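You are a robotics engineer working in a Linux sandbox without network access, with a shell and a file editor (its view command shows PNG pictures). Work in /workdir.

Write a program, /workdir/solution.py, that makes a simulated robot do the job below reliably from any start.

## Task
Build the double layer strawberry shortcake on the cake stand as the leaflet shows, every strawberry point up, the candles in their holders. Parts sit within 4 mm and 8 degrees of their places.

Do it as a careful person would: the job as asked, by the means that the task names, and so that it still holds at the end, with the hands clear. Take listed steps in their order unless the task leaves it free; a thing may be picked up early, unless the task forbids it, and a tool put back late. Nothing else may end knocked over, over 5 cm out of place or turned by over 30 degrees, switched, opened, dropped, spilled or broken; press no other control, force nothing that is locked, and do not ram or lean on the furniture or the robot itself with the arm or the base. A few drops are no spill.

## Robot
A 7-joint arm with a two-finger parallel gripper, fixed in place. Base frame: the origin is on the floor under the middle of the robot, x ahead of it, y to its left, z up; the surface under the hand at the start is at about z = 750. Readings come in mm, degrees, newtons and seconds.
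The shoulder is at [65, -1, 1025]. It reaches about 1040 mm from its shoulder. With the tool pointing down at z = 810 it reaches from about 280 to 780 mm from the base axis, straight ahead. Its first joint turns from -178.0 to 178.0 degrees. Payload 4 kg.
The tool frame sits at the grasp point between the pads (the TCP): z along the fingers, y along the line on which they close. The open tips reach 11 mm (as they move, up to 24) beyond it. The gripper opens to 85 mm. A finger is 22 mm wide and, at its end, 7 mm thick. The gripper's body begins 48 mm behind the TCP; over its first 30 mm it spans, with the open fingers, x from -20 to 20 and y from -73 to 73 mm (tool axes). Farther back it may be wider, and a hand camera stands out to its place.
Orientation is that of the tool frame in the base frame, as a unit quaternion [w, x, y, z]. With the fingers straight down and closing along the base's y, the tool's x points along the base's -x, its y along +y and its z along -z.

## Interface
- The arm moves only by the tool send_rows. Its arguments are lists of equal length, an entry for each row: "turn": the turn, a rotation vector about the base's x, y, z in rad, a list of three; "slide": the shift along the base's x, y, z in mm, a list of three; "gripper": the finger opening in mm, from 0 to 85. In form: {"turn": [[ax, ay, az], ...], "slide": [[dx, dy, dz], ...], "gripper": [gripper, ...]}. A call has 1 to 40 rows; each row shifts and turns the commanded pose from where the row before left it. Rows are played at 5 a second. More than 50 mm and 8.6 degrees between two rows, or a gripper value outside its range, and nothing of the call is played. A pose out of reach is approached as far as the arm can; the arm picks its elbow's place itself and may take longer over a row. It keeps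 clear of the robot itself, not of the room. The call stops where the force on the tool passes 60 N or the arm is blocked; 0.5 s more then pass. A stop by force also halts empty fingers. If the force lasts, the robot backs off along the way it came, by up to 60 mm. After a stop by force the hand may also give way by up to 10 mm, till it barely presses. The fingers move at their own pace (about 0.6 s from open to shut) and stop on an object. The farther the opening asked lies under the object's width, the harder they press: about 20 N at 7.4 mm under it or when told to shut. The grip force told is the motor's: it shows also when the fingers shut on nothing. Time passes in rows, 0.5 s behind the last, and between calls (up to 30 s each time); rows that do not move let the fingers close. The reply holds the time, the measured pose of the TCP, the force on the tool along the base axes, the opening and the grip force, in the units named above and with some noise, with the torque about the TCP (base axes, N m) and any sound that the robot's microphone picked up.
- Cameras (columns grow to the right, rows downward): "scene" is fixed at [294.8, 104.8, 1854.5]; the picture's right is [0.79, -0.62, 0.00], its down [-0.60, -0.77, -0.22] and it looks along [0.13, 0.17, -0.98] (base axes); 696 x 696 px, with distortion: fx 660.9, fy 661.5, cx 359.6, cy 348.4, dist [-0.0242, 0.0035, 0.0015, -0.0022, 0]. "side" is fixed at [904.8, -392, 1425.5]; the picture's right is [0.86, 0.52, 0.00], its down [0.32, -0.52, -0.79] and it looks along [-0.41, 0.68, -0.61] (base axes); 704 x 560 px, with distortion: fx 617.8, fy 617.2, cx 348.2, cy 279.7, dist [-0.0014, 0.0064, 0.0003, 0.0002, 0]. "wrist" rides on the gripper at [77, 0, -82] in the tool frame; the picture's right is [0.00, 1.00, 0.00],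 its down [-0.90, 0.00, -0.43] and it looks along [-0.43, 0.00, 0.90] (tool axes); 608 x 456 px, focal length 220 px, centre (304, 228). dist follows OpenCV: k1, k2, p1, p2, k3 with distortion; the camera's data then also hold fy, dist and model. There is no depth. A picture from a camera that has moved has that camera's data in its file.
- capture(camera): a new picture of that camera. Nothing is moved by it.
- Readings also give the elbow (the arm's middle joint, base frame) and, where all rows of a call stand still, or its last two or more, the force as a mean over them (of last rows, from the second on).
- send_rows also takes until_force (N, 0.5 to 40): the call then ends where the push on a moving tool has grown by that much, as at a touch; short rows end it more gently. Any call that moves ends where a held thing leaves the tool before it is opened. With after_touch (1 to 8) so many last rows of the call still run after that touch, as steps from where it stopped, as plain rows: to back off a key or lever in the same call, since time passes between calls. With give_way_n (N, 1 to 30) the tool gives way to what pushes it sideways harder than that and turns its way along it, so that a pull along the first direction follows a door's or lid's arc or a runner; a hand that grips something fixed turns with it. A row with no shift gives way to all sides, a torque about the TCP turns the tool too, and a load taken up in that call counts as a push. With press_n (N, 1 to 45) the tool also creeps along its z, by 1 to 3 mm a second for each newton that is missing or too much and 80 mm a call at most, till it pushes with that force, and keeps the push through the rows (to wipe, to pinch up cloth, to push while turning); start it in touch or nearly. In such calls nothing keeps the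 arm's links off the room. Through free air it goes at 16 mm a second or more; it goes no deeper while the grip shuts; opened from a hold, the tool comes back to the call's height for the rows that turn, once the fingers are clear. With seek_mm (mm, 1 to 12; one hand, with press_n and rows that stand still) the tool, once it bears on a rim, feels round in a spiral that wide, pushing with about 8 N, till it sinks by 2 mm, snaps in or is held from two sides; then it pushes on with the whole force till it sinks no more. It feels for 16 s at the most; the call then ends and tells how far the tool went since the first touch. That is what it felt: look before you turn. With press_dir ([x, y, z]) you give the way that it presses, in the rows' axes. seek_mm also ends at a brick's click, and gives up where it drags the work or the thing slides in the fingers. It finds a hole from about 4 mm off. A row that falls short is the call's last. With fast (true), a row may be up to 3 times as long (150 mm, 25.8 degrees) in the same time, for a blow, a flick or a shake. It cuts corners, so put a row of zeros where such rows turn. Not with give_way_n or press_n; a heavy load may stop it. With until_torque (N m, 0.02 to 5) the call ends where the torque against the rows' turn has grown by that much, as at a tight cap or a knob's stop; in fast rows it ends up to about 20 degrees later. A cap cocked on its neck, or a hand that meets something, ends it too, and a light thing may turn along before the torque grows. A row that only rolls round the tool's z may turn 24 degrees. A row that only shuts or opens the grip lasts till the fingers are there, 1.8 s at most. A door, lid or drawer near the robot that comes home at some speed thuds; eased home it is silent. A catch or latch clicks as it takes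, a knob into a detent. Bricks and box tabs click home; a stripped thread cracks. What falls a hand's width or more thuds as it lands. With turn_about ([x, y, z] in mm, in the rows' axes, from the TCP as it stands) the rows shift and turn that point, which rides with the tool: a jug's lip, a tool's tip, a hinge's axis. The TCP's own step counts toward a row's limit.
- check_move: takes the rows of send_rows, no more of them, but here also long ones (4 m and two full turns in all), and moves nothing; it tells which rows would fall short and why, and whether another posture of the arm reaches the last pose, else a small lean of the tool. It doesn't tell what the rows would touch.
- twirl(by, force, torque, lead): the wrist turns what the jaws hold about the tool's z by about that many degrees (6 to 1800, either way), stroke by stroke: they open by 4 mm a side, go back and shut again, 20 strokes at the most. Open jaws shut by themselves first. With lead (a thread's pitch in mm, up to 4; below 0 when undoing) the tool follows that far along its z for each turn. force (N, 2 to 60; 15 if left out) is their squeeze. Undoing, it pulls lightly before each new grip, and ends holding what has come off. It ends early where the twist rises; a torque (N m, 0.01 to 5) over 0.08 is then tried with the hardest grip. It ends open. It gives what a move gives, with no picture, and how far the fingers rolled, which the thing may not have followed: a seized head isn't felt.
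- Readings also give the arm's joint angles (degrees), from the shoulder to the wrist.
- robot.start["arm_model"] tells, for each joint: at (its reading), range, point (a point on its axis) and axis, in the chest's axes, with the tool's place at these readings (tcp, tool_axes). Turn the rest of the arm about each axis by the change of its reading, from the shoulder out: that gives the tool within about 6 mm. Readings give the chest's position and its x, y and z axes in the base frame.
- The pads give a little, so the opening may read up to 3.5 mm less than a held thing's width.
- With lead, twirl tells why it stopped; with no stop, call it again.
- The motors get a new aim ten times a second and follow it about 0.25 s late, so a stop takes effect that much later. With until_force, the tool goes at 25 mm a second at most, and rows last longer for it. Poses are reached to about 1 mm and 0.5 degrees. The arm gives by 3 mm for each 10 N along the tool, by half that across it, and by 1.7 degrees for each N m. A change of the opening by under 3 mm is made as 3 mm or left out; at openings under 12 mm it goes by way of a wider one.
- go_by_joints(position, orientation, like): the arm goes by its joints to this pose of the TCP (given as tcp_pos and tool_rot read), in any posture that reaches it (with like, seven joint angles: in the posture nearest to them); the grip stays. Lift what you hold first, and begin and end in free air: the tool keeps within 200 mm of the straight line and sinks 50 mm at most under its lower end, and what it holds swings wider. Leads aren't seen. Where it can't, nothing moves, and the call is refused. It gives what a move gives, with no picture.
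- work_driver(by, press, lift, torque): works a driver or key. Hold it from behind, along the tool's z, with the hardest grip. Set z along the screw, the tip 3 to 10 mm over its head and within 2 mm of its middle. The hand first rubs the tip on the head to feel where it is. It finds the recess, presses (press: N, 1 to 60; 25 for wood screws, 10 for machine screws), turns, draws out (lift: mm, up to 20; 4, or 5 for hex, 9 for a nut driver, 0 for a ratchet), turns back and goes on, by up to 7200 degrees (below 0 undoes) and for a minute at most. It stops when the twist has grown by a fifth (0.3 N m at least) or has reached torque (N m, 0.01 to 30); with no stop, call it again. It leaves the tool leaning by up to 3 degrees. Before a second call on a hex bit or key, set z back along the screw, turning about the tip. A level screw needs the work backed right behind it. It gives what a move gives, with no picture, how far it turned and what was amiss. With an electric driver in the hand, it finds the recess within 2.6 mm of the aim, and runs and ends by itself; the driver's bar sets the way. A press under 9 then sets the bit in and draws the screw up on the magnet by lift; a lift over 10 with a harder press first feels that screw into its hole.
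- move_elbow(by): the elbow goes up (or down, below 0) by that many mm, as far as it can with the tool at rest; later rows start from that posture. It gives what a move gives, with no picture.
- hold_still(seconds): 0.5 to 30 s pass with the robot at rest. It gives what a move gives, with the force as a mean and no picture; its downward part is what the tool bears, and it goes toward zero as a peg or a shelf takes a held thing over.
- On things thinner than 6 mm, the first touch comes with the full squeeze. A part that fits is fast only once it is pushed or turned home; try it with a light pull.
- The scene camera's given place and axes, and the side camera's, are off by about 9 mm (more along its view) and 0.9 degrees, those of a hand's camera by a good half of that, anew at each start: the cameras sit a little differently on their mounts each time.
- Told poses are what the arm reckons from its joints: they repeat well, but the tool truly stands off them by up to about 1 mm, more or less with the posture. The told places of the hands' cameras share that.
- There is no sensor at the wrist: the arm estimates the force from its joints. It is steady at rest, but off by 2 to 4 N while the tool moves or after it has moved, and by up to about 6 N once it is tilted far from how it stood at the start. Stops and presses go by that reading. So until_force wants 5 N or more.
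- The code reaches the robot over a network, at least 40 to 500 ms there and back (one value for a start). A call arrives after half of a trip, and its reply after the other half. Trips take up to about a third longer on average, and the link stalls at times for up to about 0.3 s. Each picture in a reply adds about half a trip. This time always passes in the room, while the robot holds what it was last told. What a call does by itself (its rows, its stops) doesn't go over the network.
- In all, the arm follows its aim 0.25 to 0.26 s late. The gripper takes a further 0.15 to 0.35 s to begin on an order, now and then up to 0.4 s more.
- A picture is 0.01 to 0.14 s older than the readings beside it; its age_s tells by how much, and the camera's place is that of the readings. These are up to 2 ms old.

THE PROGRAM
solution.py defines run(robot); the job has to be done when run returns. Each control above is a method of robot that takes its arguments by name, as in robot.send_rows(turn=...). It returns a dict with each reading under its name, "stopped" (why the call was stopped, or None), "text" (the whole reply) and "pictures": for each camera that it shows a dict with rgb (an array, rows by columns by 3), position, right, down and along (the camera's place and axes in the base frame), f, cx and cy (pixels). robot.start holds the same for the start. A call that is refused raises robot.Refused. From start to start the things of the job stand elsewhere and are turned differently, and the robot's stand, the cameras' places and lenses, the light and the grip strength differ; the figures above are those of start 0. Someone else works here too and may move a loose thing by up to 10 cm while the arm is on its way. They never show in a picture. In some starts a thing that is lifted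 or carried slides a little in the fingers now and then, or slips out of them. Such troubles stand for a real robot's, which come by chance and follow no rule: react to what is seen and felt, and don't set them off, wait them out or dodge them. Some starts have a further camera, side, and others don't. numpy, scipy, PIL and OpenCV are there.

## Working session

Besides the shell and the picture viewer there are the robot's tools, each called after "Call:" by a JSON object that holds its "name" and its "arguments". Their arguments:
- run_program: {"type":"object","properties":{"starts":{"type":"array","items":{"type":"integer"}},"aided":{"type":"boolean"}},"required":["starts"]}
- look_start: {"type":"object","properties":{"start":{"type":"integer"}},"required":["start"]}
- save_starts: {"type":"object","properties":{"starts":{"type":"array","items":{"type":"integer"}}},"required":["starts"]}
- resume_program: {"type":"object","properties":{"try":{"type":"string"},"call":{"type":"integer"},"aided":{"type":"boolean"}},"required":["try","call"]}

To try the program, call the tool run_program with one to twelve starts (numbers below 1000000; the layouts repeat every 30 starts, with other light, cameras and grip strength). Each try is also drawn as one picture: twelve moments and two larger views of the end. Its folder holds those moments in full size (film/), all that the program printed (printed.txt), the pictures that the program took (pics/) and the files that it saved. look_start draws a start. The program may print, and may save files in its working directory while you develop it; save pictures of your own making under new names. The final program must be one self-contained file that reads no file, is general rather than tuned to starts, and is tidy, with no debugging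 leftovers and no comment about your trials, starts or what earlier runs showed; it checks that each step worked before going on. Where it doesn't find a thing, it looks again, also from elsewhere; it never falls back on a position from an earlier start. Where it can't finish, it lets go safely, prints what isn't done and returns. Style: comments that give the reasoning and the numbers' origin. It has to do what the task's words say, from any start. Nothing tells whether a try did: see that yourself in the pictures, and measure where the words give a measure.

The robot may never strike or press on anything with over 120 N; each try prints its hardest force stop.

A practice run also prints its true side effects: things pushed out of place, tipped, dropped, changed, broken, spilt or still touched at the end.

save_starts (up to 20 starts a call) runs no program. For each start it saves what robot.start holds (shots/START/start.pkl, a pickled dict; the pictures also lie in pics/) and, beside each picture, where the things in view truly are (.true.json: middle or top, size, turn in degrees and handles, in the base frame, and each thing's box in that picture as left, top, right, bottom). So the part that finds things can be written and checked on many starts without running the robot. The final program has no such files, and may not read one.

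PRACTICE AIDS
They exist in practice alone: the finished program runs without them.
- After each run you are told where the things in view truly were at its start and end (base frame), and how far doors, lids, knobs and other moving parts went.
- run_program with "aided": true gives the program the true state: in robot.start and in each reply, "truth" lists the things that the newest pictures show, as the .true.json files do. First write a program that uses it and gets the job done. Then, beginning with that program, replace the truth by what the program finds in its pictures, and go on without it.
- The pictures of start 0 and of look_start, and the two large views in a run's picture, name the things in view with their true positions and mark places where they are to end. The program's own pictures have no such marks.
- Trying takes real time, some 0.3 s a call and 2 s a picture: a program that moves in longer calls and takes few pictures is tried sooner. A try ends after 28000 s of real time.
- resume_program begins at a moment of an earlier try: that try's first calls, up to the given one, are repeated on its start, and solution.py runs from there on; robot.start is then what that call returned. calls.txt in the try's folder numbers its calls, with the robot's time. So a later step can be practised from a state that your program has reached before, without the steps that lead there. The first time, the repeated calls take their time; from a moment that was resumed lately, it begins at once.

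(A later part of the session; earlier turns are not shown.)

```bash
cd /workdir; for r in runs/055_*; do echo "== ${r:9} $(grep -o 'mount.*strength [0-9.]*' $r/log.txt) $(grep 'fit find_stand' $r/log.txt | grep -o 'truth.*\]')"; grep "TOUCH\|STOP feel" $r/log.txt | cut -c1-30,80-130| tr '\n' ' '; echo; done; for s in 1 5; do grep "HANG\|Error" runs/055_start$s/log.txt | cut -c6-; done
```

```text
== start1 mount [ 4.3 -7.7 12.  -1.2 -0.5  0.3] board 748.3 strength 0.0 truth [  1.4   1.3 -13.7]
truth [  1.4   1.4 -13.7]
truth [  0.1   0.3 -13.7]
  STOP feel_height stopped in  [548.6, 372.5, 796.8] 85.2 0.5 TOUCH2 748.2 [0.7, -1.0, 0.2] TOUCH2 748.3 [0.9, -0.8, -0.3] 
== start11 mount [ 7.  -5.1 17.7 -1.1  0.   0. ] board 748.7 strength 0.2 truth [  3.3   1.3 -13.3]
truth [  3.1   1.3 -13.3]
truth [  1.9   0.5 -13.3]
  STOP feel_height stopped in  [552.2, 377.3, 797.2] 85.1 0.1 TOUCH2 748.6 [0.3, -1.1, 2.5] TOUCH2 748.7 [0.3, -0.9, 2.2] 
== start13 mount [ -8.7 -10.1   5.9  -1.4   0.1   0.3] board 747.3 strength 0.1 truth [  1.3   0.8 -14.7]
  STOP feel_height stopped in  [553.1, 360.5, 795.8] 85.1 0.6 TOUCH2 747.3 [0.3, 0.5, 0.4] TOUCH2 747.4 [0.4, 0.6, -0.3] 
== start3 mount [-3.2 -9.7  8.6 -1.4  0.4 -0. ] board 748.0 strength 0.1 truth [  1.3   0.8 -14. ]
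  STOP feel_height stopped in  [552.8, 369.1, 796.5] 85.1 0.4 TOUCH2 747.9 [-0.3, -1.0, 2.6] TOUCH2 747.9 [-0.5, -1.1, 2.1] 
== start4 mount [  4.5 -12.    4.7  -1.6  -0.    0.2] board 748.0 strength 0.0 truth [  3.1   1.1 -14. ]
  STOP feel_height stopped in  [548.4, 373.0, 796.5] 85.3 0.0 TOUCH2 748.2 [0.1, 0.3, 0.9] TOUCH2 748.2 [0.2, 0.0, 1.0] 
== start5 mount [ 2.8 -5.2  9.  -0.7 -0.2 -0.1] board 747.9 strength 0.0 truth [  1.   -0.1 -14.1]
  STOP feel_height stopped in  [540.9, 380.8, 796.4] 85.2 0.0 TOUCH2 747.8 [0.4, -1.2, 2.2] TOUCH2 747.9 [0.3, -1.1, 1.7] 
0 28.5 pinched t0.0 w15.1/15.8 slide [ 2.   0.4 -5.5] turn [-2.4  4.4  0.2] share 0.28
0 28.5 pinched t0.0 w15.6/12.4 slide [ 1.4 -0.3 -7.3] turn [0.4 6.6 0.4] share 0.34
```

```bash
cd /workdir && ls && ls runs | tail -5 && wc -l src/*.py && cat mk.sh && cat dev/sub.py
```

```text
dev
mk.sh
old
pics
runs
shots
solution.py
src
start0
view
055_start11
055_start13
055_start3
055_start4
055_start5
  148 src/a1.py
   93 src/p1_geometry.py
   50 src/p2_kit.py
  254 src/p3_vision.py
  182 src/p4_hand.py
  268 src/p5_bench.py
  534 src/p6_job.py
 1529 total
#!/bin/bash
# ./mk.sh [dev [experiment]]
cd /workdir; cat src/p[0-9]_*.py > solution.py
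if [ -n "$1" ]; then cat dev/wrap.py >> solution.py; fi
if [ -n "$2" ]; then cat dev/$2.py >> solution.py; fi
python -c "import ast;exec(open('solution.py').read())"
def sub(path,a,b):
    path='/workdir/src/'+{'1':'p1_geometry','2':'p2_kit','3':'p3_vision','4':'p4_hand','5':'p5_bench','6':'p6_job'}[path]+'.py' if len(path)==1 else path
    s=open(path).read(); assert s.count(a)==1,(path,a,s.count(a)); open(path,'w').write(s.replace(a,b))
```

```bash
cd /workdir && cat src/p1_geometry.py src/p2_kit.py
```

```text
import contextlib
import itertools
from collections import namedtuple

import cv2
import numpy as np
from scipy import ndimage
from scipy.optimize import least_squares
from scipy.spatial.transform import Rotation

# ---------------------------------------------------------------------------------------------
# Geometry. Lengths are in mm, angles in degrees, forces in N, all in the base frame.
# ---------------------------------------------------------------------------------------------

UP = np.array([0., 0., 1.])
Pose = namedtuple('Pose', 'pos rot')


def flat(azimuth, length=1.):
    """The level vector of this direction and length."""
    return length * np.array([np.cos(np.radians(azimuth)), np.sin(np.radians(azimuth)), 0.])


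def azimuth_of(vector):
    return np.degrees(np.arctan2(vector[1], vector[0]))


def wrap(angle, period=360.):
    return (angle + period / 2) % period - period / 2


def at(point, z):
    """The point, moved to the height z."""
    return np.array([point[0], point[1], z], float)


def apart(a, b):
    """The distance of two points as seen from above."""
    return float(np.hypot(a[0] - b[0], a[1] - b[1]))


def spin(axis, angle):
    return Rotation.from_rotvec(np.radians(angle) * np.asarray(axis, float)).as_matrix()


def standing(pos, yaw=0.):
    return Pose(np.array(pos, float), spin(UP, yaw))


def pointed(pos, axis):
    """A pose of a round thing whose own z lies along `axis`."""
    return Pose(pos, spin(flat(azimuth_of(axis) + 90), np.degrees(np.arctan2(np.hypot(*axis[:2]), axis[2]))))


def yaw_of(pose):
    return azimuth_of(pose.rot[:, 0])


def tilt_of(pose):
    return np.degrees(np.arccos(np.clip(pose.rot[2, 2], -1, 1)))


def placed(pose, points):
    """Points of a body's own frame, for the body at this pose."""
    return pose.pos + np.asarray(points, float) @ pose.rot.T


def chain(outer, inner):
    return Pose(placed(outer, inner.pos), outer.rot @ inner.rot)


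def inverse(pose):
    return Pose(-pose.pos @ pose.rot, pose.rot.T)


def turned(pose, rot, pivot):
    return Pose(pivot + rot @ (pose.pos - pivot), rot @ pose.rot)


def shifted(pose, by):
    return Pose(pose.pos + by, pose.rot)


def between(start, end, share):
    turn = Rotation.from_matrix(end.rot @ start.rot.T).as_rotvec(degrees=True)
    return Pose(start.pos + (end.pos - start.pos) * share, spin(turn, share) @ start.rot)


def varied(pose, change):
    """The pose, shifted by change[:3] and turned by change[3:] along and about its own axes."""
    return chain(pose, Pose(change[:3], spin(change[3:], 1.)))


# ---------------------------------------------------------------------------------------------
# The kit. Sizes were measured in calibrated hand-camera pictures and by touch. Where a thing
# stands, and how high the board lies, is never assumed: that is looked up in every run.
# ---------------------------------------------------------------------------------------------

STAND_RADIUS = 122.7
RIM_HEIGHT = 28.7         # the stand's rim, above the board
DISH_HEIGHT = 24.5        # the floor of its dish, above the board
TIN_RADIUS = 62.          # each layer waits on an upturned tin that stands loose on the board
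TIN_HEIGHT = 28.
LAYER_RADIUS = 97.5
LAYER_THICKNESS = 38.     # a layer's frame sits in the middle of its upper face
PEAK_HEIGHT = 32.6        # the cream peaks of the bottom layer, which carry the top layer
HOLDER_HEIGHT = 14.2
BERRY_WIDTH = 27.4
CANDLE_FOOT = 9.          # above the board, while the candle stands in its socket
SOCKET_DEPTH = 13.        # so much of it is hidden there, and again in its holder

PEAKS = [flat(22.5 + 45 * k, 80.) for k in range(8)]
GAPS = [flat(45 * k, 76.) for k in range(8)]          # the lower berries go between the peaks
RINGS = [flat(60 * k, 72.) for k in range(6)]         # the upper ones into rings of cream
HOLDERS = [flat(90 + 120 * k, 27.) for k in range(3)]

# A shape is a list of convex parts. `contrast` is the mix of red, green and blue that is higher
# inside the part's outline than outside it, or None where the light decides which side is darker.
Part = namedtuple('Part', 'cloud contrast')


def lathe(profile, contrast, centre=np.zeros(3), steps=36):
    """A round part, from its (height, radius) pairs."""
    angles = np.linspace(0, 360, steps, endpoint=False)
    return Part(np.array([centre + flat(a, r) + z * UP for z, r in profile for a in angles]), contrast)


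STAND = [lathe([(RIM_HEIGHT, STAND_RADIUS)], (-1, 0, 1), steps=120)]
BOTTOM = ([lathe([(3.4, 15.5), (30.4, 10.2)], None, 1.007 * peak) for peak in PEAKS]
          + [lathe([(10., 37.3)], None, steps=60)])   # the mound of cream in the middle
TOP = ([lathe([(HOLDER_HEIGHT, 4.3)], (-1, -1, 0), holder) for holder in HOLDERS]
       + [lathe([(0, 7.7), (HOLDER_HEIGHT, 7.7)], (0, 1, -1.2), holder) for holder in HOLDERS]
       + [lathe([(4.8, 14.4)], (-1, -1, -1), ring) for ring in RINGS]
       + [lathe([(5.6, 20.6)], (1, 1, 1), ring) for ring in RINGS])
BERRY = [lathe([(-1.2, 5.9), (.8, 8.5), (2.3, 10.6), (3.8, 12.1), (6, 13.2), (8.2, 13.6), (11, 13.7), (13.5, 13.3),
                (16, 12.5), (19.6, 11), (23.7, 8.8), (26.5, 6.8), (28.9, 4.6)], (.6, -1, 0))]
# A candle's frame sits at its foot. Besides the whole of it, there is what stands out of a socket
# or holder, and what stands out of the fingers.
CANDLE = [lathe([(0, 2.), (3, 3.8), (65.5, 3.8), (68.5, 2.)], (1, -2, 1), steps=24)]
CANDLE_TOP = [lathe([(SOCKET_DEPTH, 3.85), (65.5, 3.8), (68.5, 2.)], (1, -2, 1), steps=24)]
CANDLE_END = [lathe([(0, 2.), (3, 3.8), (28, 3.8)], (1, -2, 1), steps=24)]
```

```bash
cd /workdir && cat src/p3_vision.py
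```

```text
class View:
    """A picture and its camera. `mount` corrects the told camera pose, in the camera's axes."""

    def __init__(self, picture, mount=np.zeros(6)):
        axes = np.column_stack([picture['right'], picture['down'], picture['along']])
        self.told = Pose(np.array(picture['position'], float), Rotation.from_matrix(axes).as_matrix())
        self.camera = varied(self.told, mount)
        self.focal = np.array([picture['f'], picture.get('fy', picture['f'])])
        # The told centre counts from the corner of the first pixel, arrays from its middle.
        self.centre = np.array([picture['cx'], picture['cy']]) - .5
        self.rgb = cv2.GaussianBlur(picture['rgb'].astype(np.float32), (0, 0), .7)
        # Ratios of colours are differences of logarithms; the offset calms the grain in the dark.
        self.log = np.log(self.rgb + 10)

    def project(self, points, camera=None):
        camera = self.camera if camera is None else camera
        local = (points - camera.pos) @ camera.rot
        return local[..., :2] / np.maximum(local[..., 2:], 1.) * self.focal + self.centre

    def ray(self, pixel):
        return self.camera.rot @ np.append((pixel - self.centre) / self.focal, 1.)

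    def on_level(self, pixel, z):
        ray = self.ray(pixel)
        return self.camera.pos + ray * (z - self.camera.pos[2]) / ray[2]

    def shows(self, pixels, margin=2):
        size = np.array(self.rgb.shape[1::-1])
        return np.all((pixels >= margin) & (pixels < size - 1 - margin), axis=-1)


def sample(image, pixels):
    """The image's values at an array (rows, columns, 2) of pixels."""
    return cv2.remap(image, pixels.astype(np.float32), None, cv2.INTER_LINEAR, borderMode=cv2.BORDER_REPLICATE)


def outline(view, part, pose):
    """Evenly spread points on a part's outline, in the body's frame, and their outward normals in the picture."""
    pixels = view.project(placed(pose, part.cloud))
    corner = cv2.convexHull(pixels.astype(np.float32), returnPoints=False).ravel()
    corner = np.append(corner, corner[0])
    sides = np.diff(pixels[corner], axis=0)
    length = np.linalg.norm(sides, axis=1) + 1e-9
    ends = np.cumsum(length)
    along = np.linspace(0, ends[-1], int(np.clip(ends[-1] / 2.5, 20, 160)), endpoint=False)
    k = np.searchsorted(ends, along)
    rest = ((ends[k] - along) / length[k])[:, None]
    points = part.cloud[corner[k]] * rest + part.cloud[corner[k + 1]] * (1 - rest)
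    return points, sides[k, ::-1] * [1, -1] / length[k, None]


Edges = namedtuple('Edges', 'view points normals pixels weights')


def find_edges(view, shape, pose, reach):
    """For each point of the outline, the strongest step of colour within `reach` pixels across it."""
    offsets = np.arange(-reach - 1, reach + 1.01, .5)
    middles = offsets[1:-1]
    found = []
    for part in shape:
        points, normals = outline(view, part, pose)
        pixels = view.project(placed(pose, points))
        profile = sample(view.rgb, pixels[:, None] + normals[:, None] * offsets[:, None])
        step = profile[:, :-2] - profile[:, 2:]
        step = np.linalg.norm(step, axis=2) if part.contrast is None else np.maximum(step @ part.contrast, 1e-6)
        best = middles[np.argmax(step * np.exp(-.5 * (middles / reach) ** 2), axis=1)]
        step = step * (abs(middles - best[:, None]) <= 1.5)
        height = step.max(axis=1)
        crest = np.maximum(step - .5 * height[:, None], 0) + 1e-9
        # Faint steps count less; 3 grey levels a pixel is about the cameras' grain.
        weights = np.minimum(height / max(np.median(height), 3.), 1.) * view.shows(pixels)
        found.append((points, normals, pixels + normals * (crest @ middles / crest.sum(axis=1))[:, None], weights))
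    return Edges(view, *map(np.concatenate, zip(*found)))


def edge_gaps(edges, pose, camera=None):
    """How many pixels each found edge lies inside the body's outline."""
    return ((edges.view.project(placed(pose, edges.points), camera) - edges.pixels) * edges.normals).sum(axis=1)


def fit(views, shape, pose, free, reaches=(6, 3, 2)):
    """Moves a shape's outline onto the edges in the pictures. `free` lists the entries of `varied`
    that may change. Returns the pose and the share of the outline that then lies on an edge."""
    basis = np.eye(6)[list(free)]
    for reach in reaches:
        found = [find_edges(view, shape, pose, reach) for view in views]
        weights = np.concatenate([edges.weights for edges in found])

        def gaps(x):
            return np.concatenate([edge_gaps(edges, varied(pose, x @ basis)) for edges in found])

        # The faint pull toward no change keeps a freedom that the pictures do not show at rest.
        x = least_squares(lambda x: np.append(weights * gaps(x), .02 * x), np.zeros(len(basis)),
                          loss='cauchy', f_scale=reach / 4, max_nfev=15).x
        share = np.mean(weights * (abs(gaps(x)) < 1))
        pose = varied(pose, x @ basis)
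    return pose, share


def blobs(mask, least):
    """The pixels of each patch of the mask that has at least so many."""
    labels, _ = ndimage.label(ndimage.binary_fill_holes(mask))
    found = []
    for k, box in enumerate(ndimage.find_objects(labels)):
        rows, columns = np.nonzero(labels[box] == k + 1)
        if len(rows) >= least:
            found.append(np.column_stack([columns + box[1].start, rows + box[0].start]))
    return found


def find_discs(view, mix, z, radius, around, span):
    """Level discs whose `mix` of log colours is higher than that of their surroundings, the clearest
    first, as (contrast, centre). The contrast must hold three quarters of the way round, which
    the corners of the leaflet and the links of the arm do not manage."""
    cell = 4
    steps = np.arange(-span - radius, span + radius, cell)
    grid = np.dstack([*np.meshgrid(steps + around[0], steps + around[1]), np.full((len(steps),) * 2, z)])
    pixels = view.project(grid)
    plan = ndimage.gaussian_filter(sample(view.log @ np.float32(mix), pixels), 1.)

    def beside(angle, distance):
        return np.roll(plan, -np.round(flat(angle, distance / cell)[1::-1]).astype(int), axis=(0, 1))

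    falls = [beside(a, radius - 12) - beside(a, radius + 12) for a in range(0, 360, 15)]
    score = np.quantile(falls, .25, axis=0) + .1 * np.mean(falls, axis=0)
    score *= view.shows(pixels) & (np.linalg.norm(grid[..., :2] - around[:2], axis=2) < span)
    peaks = (score == ndimage.maximum_filter(score, int(2 * radius / cell))) & (score > .1)
    return sorted(zip(score[peaks], grid[peaks]), key=lambda disc: -disc[0])


def fit_layer(view, shape, guess, period):
    """Fits a level layer that is within 2 cm of the guess and turned any way. `period` is the
    turn after which it looks the same."""
    slopes = np.dstack([cv2.Sobel(view.log, -1, *order) for order in ((1, 0), (0, 1))])
    strength = ndimage.gaussian_filter(np.sqrt(np.linalg.norm(slopes, axis=2)), 1.)
    strength -= ndimage.gaussian_filter(strength, 5.)
    steps = np.arange(-21, 22, 3.)
    shifts = np.array([[x, y, 0] for x in steps for y in steps])
    trials = []
    for turn in np.arange(-period / 2, period / 2, 2.5):
        pose = standing(guess.pos, yaw_of(guess) + turn)
        points = placed(pose, np.concatenate([outline(view, part, pose)[0] for part in shape]))
        scores = sample(strength, view.project(points + shifts[:, None])).mean(axis=1)
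        trials.append((scores.max(), shifted(pose, shifts[scores.argmax()])))
    return fit([view], shape, max(trials, key=lambda trial: trial[0])[1], (0, 1, 2, 5), (4, 3, 2))


def pinkness(view):
    """log(R B / G G): about 0 for wood, cream and steel, 0.5 to 0.9 for the candles, over 1 for the
    berries and under -0.6 for the holders. The median takes out the camera's colour cast."""
    pink = view.log @ np.float32([1, -2, 1])
    return pink - np.median(pink)


def red_mask(view):
    """Berries are the only things both pinker than a candle and twice as red as blue."""
    red = (pinkness(view) > .6) & (view.log[..., 0] - view.log[..., 2] > .75)
    return ndimage.binary_opening(ndimage.binary_fill_holes(red), iterations=2)


def pink_mask(view):
    pink = (pinkness(view) > .35) & (view.log[..., 0] - view.log[..., 2] < .9) & (view.rgb[..., 0] > 60)
    return pink & ~ndimage.binary_dilation(red_mask(view), iterations=4)


def covered(view, shape, spots):
    """The pixels of things that stand at these spots, with a margin of three."""
    mask = np.zeros(view.rgb.shape[:2], np.uint8)
    for spot in spots:
        pixels = view.project(spot + shape[0].cloud)
        if view.shows(pixels).any():
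            cv2.fillConvexPoly(mask, cv2.convexHull(np.clip(pixels, -2000, 2000).round().astype(np.int32)), 1)
    return ndimage.binary_dilation(mask, iterations=3)


def crossing(views, patches):
    """The point that is nearest to the rays through the middles of the patches."""
    rays = [view.ray(patch.mean(axis=0)) for view, patch in zip(views, patches)]
    across = [np.eye(3) - np.outer(ray, ray) / (ray @ ray) for ray in rays]
    return np.linalg.solve(sum(across), sum(a @ view.camera.pos for a, view in zip(across, views)))


def fit_stray_berry(views, patches):
    """Tries the berry standing, lying in eight directions and upside down, and keeps the best fit.
    Its outline is nearly round from any side, so a close call goes to standing, as most do."""
    middle = crossing(views, patches)
    axes = [UP, -UP] + [flat(azimuth) for azimuth in range(0, 360, 45)]
    return max((fit(views, BERRY, pointed(middle - 13 * axis, axis), range(5), (5, 3, 2, 2)) for axis in axes),
               key=lambda fitted: fitted[1] + .07 * (tilt_of(fitted[0]) < 12))


def fit_stray_candle(views, patches):
    """The candle lies in the plane through each camera and the long axis of its patch. Its ends are
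    shaped alike, so the wick has to tell which is the top."""
    planes = []
    for view, patch in zip(views, patches):
        middle = patch.mean(axis=0)
        _, spread, axes = np.linalg.svd(patch - middle, full_matrices=False)
        planes.append(np.cross(view.ray(middle), view.ray(middle + axes[0] * (spread[0] - spread[1]))))
    axis = np.linalg.svd(planes)[2][-1]
    middle = crossing(views, patches)
    # Where an end is hidden, the middle of the patch is not that of the candle.
    pose, share = max((fit(views, CANDLE, pointed(middle - half * axis, axis), range(5)) for half in (34, 24, 44)),
                      key=lambda fitted: fitted[1])

    def wick(candle):   # how much the line 2 to 6 mm beyond the top differs from both its sides
        total = 0.
        for view in views:
            pixels = view.project(placed(candle, np.outer(np.linspace(70.5, 74.5, 9), UP)))
            along = pixels[-1] - pixels[0]
            across = 2.5 * along[::-1] * [1, -1] / (np.linalg.norm(along) + 1e-9)
            left, line, right = sample(view.log, np.array([pixels - across, pixels, pixels + across])).mean(axis=2)
            total += np.sqrt(np.maximum((line - left) * (line - right), 0)).mean()
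        return total

    return max(pose, pointed(placed(pose, 68.5 * UP), -pose.rot[:, 2]), key=wick), share


# `area` is the least that counts as such a thing in a picture, in square mm: a third of a berry,
# and a fifth of a candle. `radius` is the height of its middle when it lies.
Kind = namedtuple('Kind', 'name shape mask area radius fit')
BERRIES = Kind('berry', BERRY, red_mask, 210., 13., fit_stray_berry)
CANDLES = Kind('candle', CANDLE, pink_mask, 100., 4., fit_stray_candle)


def calibrate(views, board):
    """Finds how the hand camera sits on its mount, from berries that stand on the board and were seen
    from many sides. Returns that and the berries' places."""
    spots, sightings = [], []
    for view in views:
        for patch in blobs(red_mask(view), 50):
            spot = at(view.on_level(patch.mean(axis=0), board + 13), board)
            pose, share = fit([view], BERRY, standing(spot), (0, 1, 2), (4, 2))
            if share > .7 and view.shows(patch, 4).all() and abs(pose.pos[2] - board) < 40:
                # The berries stand 7 cm apart, and the uncorrected camera errs by less than 3 cm.
                if all(apart(spot, other) > 30 for other in spots):
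                    spots.append(spot)
                k = np.argmin([apart(spot, other) for other in spots])
                sightings.append((k, find_edges(view, BERRY, pose, 2)))
    if len(sightings) < 2 * len(spots) or len(spots) < 6:
        return None

    def gaps(x):
        return np.concatenate([edges.weights * edge_gaps(edges, standing(at(x[6 + 2 * k:], board)),
                                                         varied(edges.view.told, x[:6])) for k, edges in sightings])

    x = np.append(np.zeros(6), np.array(spots)[:, :2])
    for loss in ('soft_l1', 'cauchy'):   # the second one lets go of a berry that was moved meanwhile
        x = least_squares(gaps, x, loss=loss, f_scale=.5, x_scale='jac', max_nfev=40).x
    if np.median(abs(gaps(x))) > .5:
        return None
    return x[:6], [at(spot, board) for spot in x[6:].reshape(-1, 2)]
```

```bash
cd /workdir && cat src/p4_hand.py src/p5_bench.py
```

```text
# ---------------------------------------------------------------------------------------------
# The arm
# ---------------------------------------------------------------------------------------------

SHOULDER = np.array([60., 0., 1025.])
CAMERA = np.array([77., 0., -82.])   # the hand camera, in the tool frame
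TIP = 24.                            # nearly shut fingers reach so far beyond the TCP


class Trouble(Exception):
    """A step did not work."""


class Dropped(Trouble):
    """What was held has left the fingers."""


def pointing(azimuth, lean=0.):
    """Tool axes with the fingers down and the camera toward `azimuth`; `lean` swings the tips that way."""
    return spin(flat(azimuth - 90), lean) @ np.column_stack([flat(azimuth), flat(azimuth - 90), -UP])


def facing(azimuth, point, period=180.):
    """Of the azimuths that are a period apart, the one that points most nearly away from the robot."""
    return azimuth_of(point) + wrap(azimuth - azimuth_of(point), period)


def camera_at(point, azimuth, lean):
    """The tool pose that puts the hand camera at this point."""
    rot = pointing(azimuth, lean)
    return Pose(point - rot @ CAMERA, rot)


def backed(pose, by):
    """The tool pose, drawn back along its fingers."""
    return shifted(pose, -by * pose.rot[:, 2])


def twist_of(pose):
    """How far the last joint is turned from facing outward. It ends at half a turn."""
    return wrap(azimuth_of(pose.rot[:, 1]) + 90 - azimuth_of(pose.pos))


def reachable(pose):
    """The tool pose, drawn toward the robot as far as need be. By the arm's model the wrist is
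    310 mm behind the TCP, and gets 735 mm from the shoulder."""
    arm = backed(pose, 310).pos - SHOULDER
    beyond = np.hypot(*arm[:2]) - np.sqrt(max(733 ** 2 - arm[2] ** 2, 0))
    return shifted(pose, flat(azimuth_of(arm), -max(beyond, 0)))


def in_reach(pose):
    return abs(twist_of(pose)) < 150 and apart(reachable(pose).pos, pose.pos) == 0


def hand_points(opening):
    """Points on the outside of the hand, in the tool frame: the pads, the knuckles, the body with
    the wrist behind it, and the camera. The task gives the first three; the rest is generous."""
    half = opening / 2
    pads = [(x, side * y, z) for x in (-11, -4, 4, 11) for y in (half, half + 7) for z in (TIP, 12, 0, -12) for side in (1, -1)]
    knuckles = [(x, side * (half + y), z) for x in (-18, -6, 6, 18) for y, z in ((18, -16), (31, -30), (31, -48), (15, -48), (0, -48))
                for side in (1, -1)]
    body = [flat(a, 46) - depth * UP for a in range(0, 360, 20) for depth in range(78, 260, 20)]
    camera = [CAMERA + (x, y, z) for x in (-20, 0, 20) for y in (-30, -15, 0, 15, 30) for z in (-25, 10)]
    return np.vstack([pads, knuckles, body, camera])


def ease(rows):
    """The share of a move that is done after each row, starting and ending gently."""
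    return (1 - np.cos(np.linspace(0, np.pi, rows + 1)[1:])) / 2


def line(start, end, speed=170.):
    """A pose for each row of a straight move; at most 34 mm and 7.6 degrees a row, under the robot's limits."""
    turn = np.degrees(Rotation.from_matrix(end.rot @ start.rot.T).magnitude())
    seconds = max(np.linalg.norm(end.pos - start.pos) / speed, turn / 38) * np.pi / 2
    return [between(start, end, share) for share in ease(int(5 * seconds) + 1)]


class Hand:
    def __init__(self, robot):
        self.robot = robot
        self.readings = robot.start
        self.opening = 85.       # the order that goes with every row
        self.confirm = None      # while a thing is held: a function that tells whether it still is

    @property
    def pose(self):
        w, x, y, z = self.readings['tool_rot']
        return Pose(np.array(self.readings['tcp_pos'], float), Rotation.from_quat([x, y, z, w]).as_matrix())

    @property
    def width(self):
        return self.readings['width']

    @property
    def squeeze(self):
        return self.readings['grip_force']

    def holds(self):
        """Empty fingers read up to 0.2 N, or the motor's full force once they are shut."""
        return self.squeeze > .25 and self.width > 3

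    def wait(self, seconds):
        self.readings = self.robot.hold_still(seconds=seconds)

    def mean_squeeze(self, count):
        """The grip force scatters by 0.3 N, so it is read several times, half a second apart."""
        forces = [self.squeeze]
        while len(forces) < count:
            self.wait(.5)
            forces.append(self.squeeze)
        return np.mean(forces)

    def grip(self, opening, rows=2):
        self.opening = float(opening)
        still = [[0., 0., 0.]] * rows
        self.readings = self.robot.send_rows(turn=still, slide=still, gripper=[self.opening] * rows)

    def release(self, opening):
        self.confirm = None
        self.grip(opening, 3)

    def follow(self, poses, **options):
        """Plays the poses as rows. Returns False where a touch that was asked for ended them."""
        # The last row is repeated, as the arm follows a quarter of a second late.
        poses = [reachable(pose) for pose in poses + poses[-1:] * 2]
        end = poses[-1]
        while poses:
            steps = list(zip([self.pose] + poses, poses[:40]))
            self.readings = self.robot.send_rows(
                turn=[Rotation.from_matrix(b.rot @ a.rot.T).as_rotvec().tolist() for a, b in steps],
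                slide=[(b.pos - a.pos).tolist() for a, b in steps], gripper=[self.opening] * len(steps), **options)
            done, stopped = len(steps), self.readings['stopped']
            if stopped and 'left the tool' in stopped:
                # A soft thing that settles in the grip sets this stop off too: then go on from the nearest row.
                self.wait(.5)
                done = 1 + np.argmin([np.linalg.norm(b.pos - self.pose.pos) + 100 * np.linalg.norm(b.rot - self.pose.rot)
                                      for _, b in steps])
            elif stopped and options:
                return False
            elif stopped:
                raise Trouble(f'the arm was stopped ({stopped})')
            if self.confirm and (stopped or not self.holds()) and not self.confirm():
                self.confirm = None
                raise Dropped('what was held slipped out of the fingers')
            poses = poses[done:]
            if poses and (stopped or np.linalg.norm(poses[0].pos - self.pose.pos) > 48):
                poses[:1] = line(self.pose, poses[0])   # the arm first catches up with its rows
        if np.linalg.norm(self.pose.pos - end.pos) > 10:
            raise Trouble('a place is out of reach')
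        return True

    def move(self, pose, speed=170., **options):
        return self.follow(line(self.pose, pose, speed), **options)

    def rise(self, by, speed=100.):
        self.move(shifted(self.pose, by * UP), speed)

    def settle(self, pose):
        """A move ends up to 1 mm off, but the reading is good to 0.1 mm, so the rest can be made up."""
        for _ in range(3):
            if np.linalg.norm(self.pose.pos - pose.pos) < .3:
                break
            self.move(pose, 30.)

    def way_to(self, pose):
        """The rows of a straight move. A long turn goes by way of facing outward, as the last joint must."""
        start = self.pose
        if abs(twist_of(pose) - twist_of(start)) < 140:
            return line(start, pose)
        middle = (start.pos + pose.pos) / 2
        middle = Pose(middle, pointing(azimuth_of(middle) + (twist_of(start) + twist_of(pose)) / 2))
        return line(start, middle) + line(middle, pose)

    def swing(self, pose):
        """Goes by the joints, into the elbow-up posture from which the whole board is in reach."""
        x, y, z, w = Rotation.from_matrix(pose.rot).as_quat()
        self.readings = self.robot.go_by_joints(position=pose.pos.tolist(), orientation=[w, x, y, z],
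                                                like=[float(azimuth_of(pose.pos)), 20, 0, 90, 0, 70, 0])


# ---------------------------------------------------------------------------------------------
# Where things are, and how the hand gets about between them
# ---------------------------------------------------------------------------------------------

TABLE = 750.     # as the task gives it, roughly; only the first looks rest on it
LEAFLET = 165.   # its foot stands so far behind the middle of the stand, and it leans back by 30 degrees


class Bench:
    def __init__(self, robot):
        self.robot = robot
        self.hand = Hand(robot)
        self.mount = np.zeros(6)
        self.board = TABLE + 10
        self.stand = self.bottom = self.top = None   # poses, as last seen
        self.tins = []           # the middles of their upper faces; the first one is soon free to put things on
        self.heading = 0.        # the direction of the row in which the kit is laid out
        self.behind = np.zeros(3)   # across that row, toward the leaflet
        self.headway = 110.      # whatever is not known yet stays under this height above the board
        self.loose = {'berry': [], 'candle': []}     # feet of those that stand ready to be taken
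        self.fixed = {'berry': [], 'candle': []}     # feet of those that stand in view on the cake
        self.dismissed = []      # spots that held nothing when looked at closely
        self.strength = None     # the gripper's full force

    # ----- getting about -----

    def floors(self):
        """What things can rest on, as upright cylinders: the middle of the top, and the radius."""
        return ([(at(self.stand.pos, self.board + DISH_HEIGHT), STAND_RADIUS)] + [(tin, TIN_RADIUS) for tin in self.tins]
                + [(layer.pos, LAYER_RADIUS) for layer in (self.bottom, self.top)])

    def posts(self):
        """All that the hand could run into, in the same form."""
        posts = self.floors() + [(at(self.stand.pos, self.board + RIM_HEIGHT), STAND_RADIUS), (self.bottom.pos + 25 * UP, 38.)]
        posts += [(placed(self.bottom, peak + height * UP), radius) for peak in PEAKS for height, radius in ((12, 15.5), (PEAK_HEIGHT, 13))]
        posts += [(placed(self.top, ring + 5.6 * UP), 20.6) for ring in RINGS]
        posts += [(placed(self.top, holder + HOLDER_HEIGHT * UP), 7.7) for holder in HOLDERS]
        posts += [(foot + 30 * UP, BERRY_WIDTH / 2) for foot in self.loose['berry'] + self.fixed['berry']]
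        posts += [(foot + 77 * UP, 5.) for foot in self.loose['candle'] + self.fixed['candle']]
        if self.behind.any():   # the leaflet, as a flight of steps that are nearly straight
            posts += [(self.stand.pos + (LEAFLET + .57 * height + 3000) * self.behind + (height + 30) * UP, 3000.)
                      for height in range(0, 270, 30)]
        return posts

    def headroom(self, poses, points, margin, blankets=()):
        """For each tool pose, how far the points are above all that lies under them or within `margin` beside them."""
        tops, radii = map(np.array, zip(*self.posts(), *blankets))
        rooms = []
        for pose in poses:
            world = placed(pose, points)
            under = np.linalg.norm(world[:, None, :2] - tops[:, :2], axis=2) < radii + margin
            rooms.append(np.min(world[:, 2] - np.where(under, tops[:, 2], self.board).max(axis=1)))
        return np.array(rooms)

    def travel(self, pose, opening=None, load=np.zeros((0, 3))):
        """Goes to the pose, or to as far above it as is clear by 12 mm. `load` are points of what is
        held, in the tool frame. The way stays low, so that a thing that slips out does not fall far."""
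        hand = self.hand
        opening = opening or hand.opening
        way = [hand.pose] + hand.way_to(pose)
        blankets = [(self.stand.pos + self.headway * UP, 2000.), (self.bottom.pos + PEAK_HEIGHT * UP, LAYER_RADIUS),
                    (self.top.pos + HOLDER_HEIGHT * UP, LAYER_RADIUS)]
        points = np.vstack([hand_points(opening), hand_points(hand.opening), load])
        for _ in range(2):   # once more, as a row that is raised may have to come nearer, over something else
            spots = np.array([row.pos for row in way])
            clear = spots[:, 2] - self.headroom(way, points, 15., blankets) + 12
            # It climbs at 45 degrees and is up 25 mm early, since the arm cuts corners.
            gone = np.append(0, np.cumsum(np.linalg.norm(np.diff(spots[:, :2], axis=0), axis=1)))
            heights = np.max(clear - np.maximum(abs(gone[:, None] - gone) - 25, 0), axis=1)
            way = [reachable(Pose(at(row.pos, max(row.pos[2], height)), row.rot)) for row, height in zip(way, heights)]
        if way[0].pos[2] > hand.pose.pos[2] + 3:
            way[:1] = line(hand.pose, way[0], 120.)
        hand.opening = opening
        hand.follow(way)

    # ----- looking -----

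    def look(self):
        return View(self.robot.capture(camera='wrist')['pictures']['wrist'], self.mount)

    def look_down(self, point, height=205., lean=10.):
        """From 205 mm up a layer fills the part of the picture that the open fingers leave free."""
        self.travel(camera_at(point + height * UP, azimuth_of(point), lean), 85.)
        return self.look()

    def lookouts(self):
        """Views from high above that together cover the board and all sides of the cake."""
        for along, behind in ((0, -110), (-250, -70), (250, -70), (-170, 100), (170, 100), (0, -220)):
            yield self.look_down(self.stand.pos + flat(self.heading, along) + behind * self.behind, 350., 14.)

    def stand_guesses(self):
        """Rough places of the stand: by the fixed cameras, and where the arm hides it, by the hand's."""
        def discs(view):
            return [centre for contrast, centre in
                    find_discs(view, (-1, 0, 1), self.board + RIM_HEIGHT, STAND_RADIUS, np.zeros(3), 900) if contrast > .3]

        for picture in self.robot.start['pictures'].values():
            yield from discs(View(picture))[:1]
        for turn in (0, 45, -45, 90, -90):
            azimuth = azimuth_of(self.robot.start['tcp_pos']) + turn
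            self.hand.swing(camera_at(flat(azimuth, 560) + (TABLE + 450) * UP, azimuth, 15))
            yield from discs(self.look())[:1]

    def overview(self):
        """Finds the stand and the two layers, roughly, from high above. Returns the picture."""
        for guess in self.stand_guesses():
            # From a little nearer than the stand, the berries in front of it are clear of the fingers.
            azimuth = azimuth_of(guess)
            self.hand.swing(camera_at(at(guess - flat(azimuth, 70), TABLE + 440), azimuth, 15))
            self.hand.wait(.5)
            view = self.look()
            for _, stand in find_discs(view, (-1, 0, 1), guess[2], STAND_RADIUS, guess, 150)[:1]:
                discs = find_discs(view, (0, 0, 1), self.board + TIN_HEIGHT + LAYER_THICKNESS, LAYER_RADIUS, guess, 450)
                layers = [centre for _, centre in discs if apart(centre, stand) > 200][:2]
                if len(layers) == 2:
                    # Only the top layer has yellow holders near its middle.
                    around = np.array([[7 * UP + flat(a, r) for a in range(0, 360, 5)] for r in range(15, 45, 3)])
                    top, bottom = sorted(layers, key=lambda centre: sample(pinkness(view), view.project(centre + around)).min())
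                    self.stand, self.bottom, self.top = standing(at(stand, self.board)), standing(bottom), standing(top)
                    return view
        raise Trouble('the stand and the two layers were not found')

    def feel_height(self):
        """Pictures tell heights only to 2 mm, too little for a pinch that ends 2 mm above the sponge.
        So the shut fingers touch the empty dish; shutting them also shows the gripper's full force."""
        hand = self.hand
        dish = Pose(self.stand.pos + (DISH_HEIGHT + TIP) * UP, pointing(azimuth_of(self.stand.pos)))
        self.travel(shifted(dish, 120 * UP), 0.)
        hand.move(shifted(dish, 25 * UP))
        self.strength = hand.squeeze
        if hand.move(shifted(dish, -30 * UP), 8., until_force=6):
            raise Trouble('the dish of the stand was not felt')
        self.board = hand.pose.pos[2] - TIP - DISH_HEIGHT
        hand.rise(110)

    def calibrate_camera(self, overview):
        """The told camera pose is off by several mm, more than a ring or a holder forgives. The
        berries beside each layer serve as targets. Returns the pictures."""
        spots = [overview.on_level(patch.mean(axis=0), self.board + 13) for patch in blobs(red_mask(overview), 50)]
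        # Those printed on the leaflet seem to lie far behind the stand.
        spots = [spot for spot in spots
                 if apart(spot, self.stand.pos) < 500 and apart(spot, np.zeros(2)) < apart(self.stand.pos, np.zeros(2)) + 100]
        if not spots:
            raise Trouble('no berries were found')
        views = [overview]
        for layer, poses in ((self.bottom, ((0, 28), (-80, -12), (80, 20))), (self.top, ((80, -12), (0, 0), (-80, 20)))) * 2:
            group = np.mean(sorted(spots, key=lambda spot: apart(spot, layer.pos))[:7], axis=0)
            for twist, lean in poses:
                azimuth = azimuth_of(group) + twist
                self.travel(camera_at(group - 235 * pointing(azimuth, lean - 14)[:, 2], azimuth, lean), 85.)
                views.append(self.look())
            found = len(views) > 6 and calibrate(views, self.board)
            if found:
                self.mount, self.loose['berry'] = found
                for view in views:
                    view.camera = varied(view.told, self.mount)
                return views
        raise Trouble('the hand camera could not be calibrated')

    def find_stand(self):
        for height in (240., 240., 330.):
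            view = self.look_down(at(self.stand.pos, self.board + RIM_HEIGHT), height)
            for _, centre in find_discs(view, (-1, 0, 1), self.board + RIM_HEIGHT, STAND_RADIUS, self.stand.pos, 150)[:1]:
                moved = apart(centre, self.stand.pos)
                self.stand, share = fit([view], STAND, standing(at(centre, self.board)), (0, 1), (10, 4, 2))
                if share > .6 and moved < 30:
                    return
        raise Trouble('the stand was not found')

    def find_layer(self, shape, guess, period, levels):
        """The pose of a layer that lies level near the guess, at one of the given heights. Where it
        is not right there, looks round for it."""
        for height in (205., 205., 300., 205.):
            # At the edge of its reach the arm has to lean outward.
            view = self.look_down(guess.pos, height, 18. if apart(guess.pos, np.zeros(2)) > 720 else 10.)
            for z in sorted(levels, key=lambda z: abs(z - guess.pos[2])):
                pose, share = fit_layer(view, shape, Pose(at(guess.pos, z), guess.rot), period)
                if share > .4 and abs(pose.pos[2] - z) < 6 and apart(pose.pos, guess.pos) < 30:
                    return fit([view], shape, Pose(at(pose.pos, z), pose.rot), (0, 1, 5), (2,))[0]
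            for _, centre in find_discs(view, (0, 0, 1), guess.pos[2], LAYER_RADIUS, guess.pos, 130)[:1]:
                guess = Pose(centre, guess.rot)
        raise Trouble('a sponge layer was not found lying level')

    def survey(self):
        overview = self.overview()
        self.feel_height()
        views = self.calibrate_camera(overview)
        on_tin = self.board + TIN_HEIGHT + LAYER_THICKNESS
        self.top = self.find_layer(TOP, standing(at(self.top.pos, on_tin)), 120, [on_tin])
        self.find_stand()
        self.bottom = self.find_layer(BOTTOM, standing(at(self.bottom.pos, on_tin)), 45, [on_tin])
        self.tins = [layer.pos - LAYER_THICKNESS * UP for layer in (self.bottom, self.top)]
        self.heading = azimuth_of(self.top.pos - self.bottom.pos)
        self.behind = flat(facing(self.heading + 90, self.stand.pos))
        self.find_candles(views)
        if len(self.loose['candle']) < len(HOLDERS):
            self.find_candles(self.lookouts())
        if len(self.loose['candle']) >= len(HOLDERS):
            self.headway = 30.   # now only a berry can turn up where none was
        # The berries beside the bottom layer go first: that frees the way to its tin.
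        self.loose['berry'].sort(key=lambda spot: -apart(spot, self.top.pos))

    # ----- things that are not where they should be -----

    def unknown(self, view, kind):
        """The patches of this kind's colour that no known thing accounts for."""
        known = covered(view, kind.shape, self.loose[kind.name] + self.fixed[kind.name])
        return blobs(kind.mask(view) & ~known, 25)

    def on_bench(self, spot):
        return apart(spot, self.stand.pos) < 550 and (spot - self.stand.pos) @ self.behind < LEAFLET

    def find_candles(self, views):
        """Notes the candles that stand in their sockets."""
        foot = self.board + CANDLE_FOOT
        for view in views:
            for patch in self.unknown(view, CANDLES):
                # The middle of what shows of such a candle is 41 mm above its foot.
                candle, share = fit([view], CANDLE_TOP, standing(at(view.on_level(patch.mean(axis=0), foot + 41), foot)), (0, 1), (4, 2))
                if share > .7 and self.on_bench(candle.pos) and all(apart(candle.pos, other) > 20 for other in self.loose['candle']):
                    self.loose['candle'].append(candle.pos)
            if len(self.loose['candle']) >= len(HOLDERS):
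                return

    def sightings(self, view, kind):
        """Where the unknown things of this kind lie that the picture shows."""
        spots = []
        for patch in self.unknown(view, kind):
            pixel = patch.mean(axis=0)
            hits = [view.on_level(pixel, top[2] + kind.radius) for top, _ in self.floors()]
            hits = [hit for hit, (top, radius) in zip(hits, self.floors()) if apart(hit, top) < radius]
            spot = max(hits + [view.on_level(pixel, self.board + kind.radius)], key=lambda hit: hit[2])
            x, y, depth = (spot - view.camera.pos) @ view.camera.rot
            area = len(patch) * (depth / view.focal[0]) ** 2 * depth / np.linalg.norm([x, y, depth])
            if area > kind.area and self.on_bench(spot) and sum(apart(spot, other) < 25 for other in self.dismissed) < 2:
                spots.append(spot)
        return spots

    def inspect(self, kind, spot):
        """The pose of a thing that may lie any way, from views on three sides of it, or None."""
        for turn in (0, 60):
            azimuth = azimuth_of(spot) + turn
            views, patches = [], []
            for ahead, aside in ((-25, 110), (65, 0), (-25, -110)):
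                self.travel(camera_at(spot + flat(azimuth, ahead) + flat(azimuth + 90, aside) + 160 * UP, azimuth, 5), 60.)
                view = self.look()
                misses = [(apart(view.on_level(patch.mean(axis=0), spot[2]), spot), patch) for patch in self.unknown(view, kind)]
                near = [patch for miss, patch in misses if miss < 60]
                if near:
                    views.append(view)
                    patches.append(max(near, key=len))
            if len(views) > 1:
                pose, share = kind.fit(views, patches)
                if share > .5:
                    return pose
        self.dismissed.append(spot)
        return None

    def find_stray(self, kind):
        """Looks for a thing that fell or was moved: from here first, then from all round. Returns its pose, or None."""
        for view in itertools.chain([self.look()], self.lookouts()):
            for spot in self.sightings(view, kind):
                pose = self.inspect(kind, spot)
                if pose is not None:
                    return pose
        return None
```

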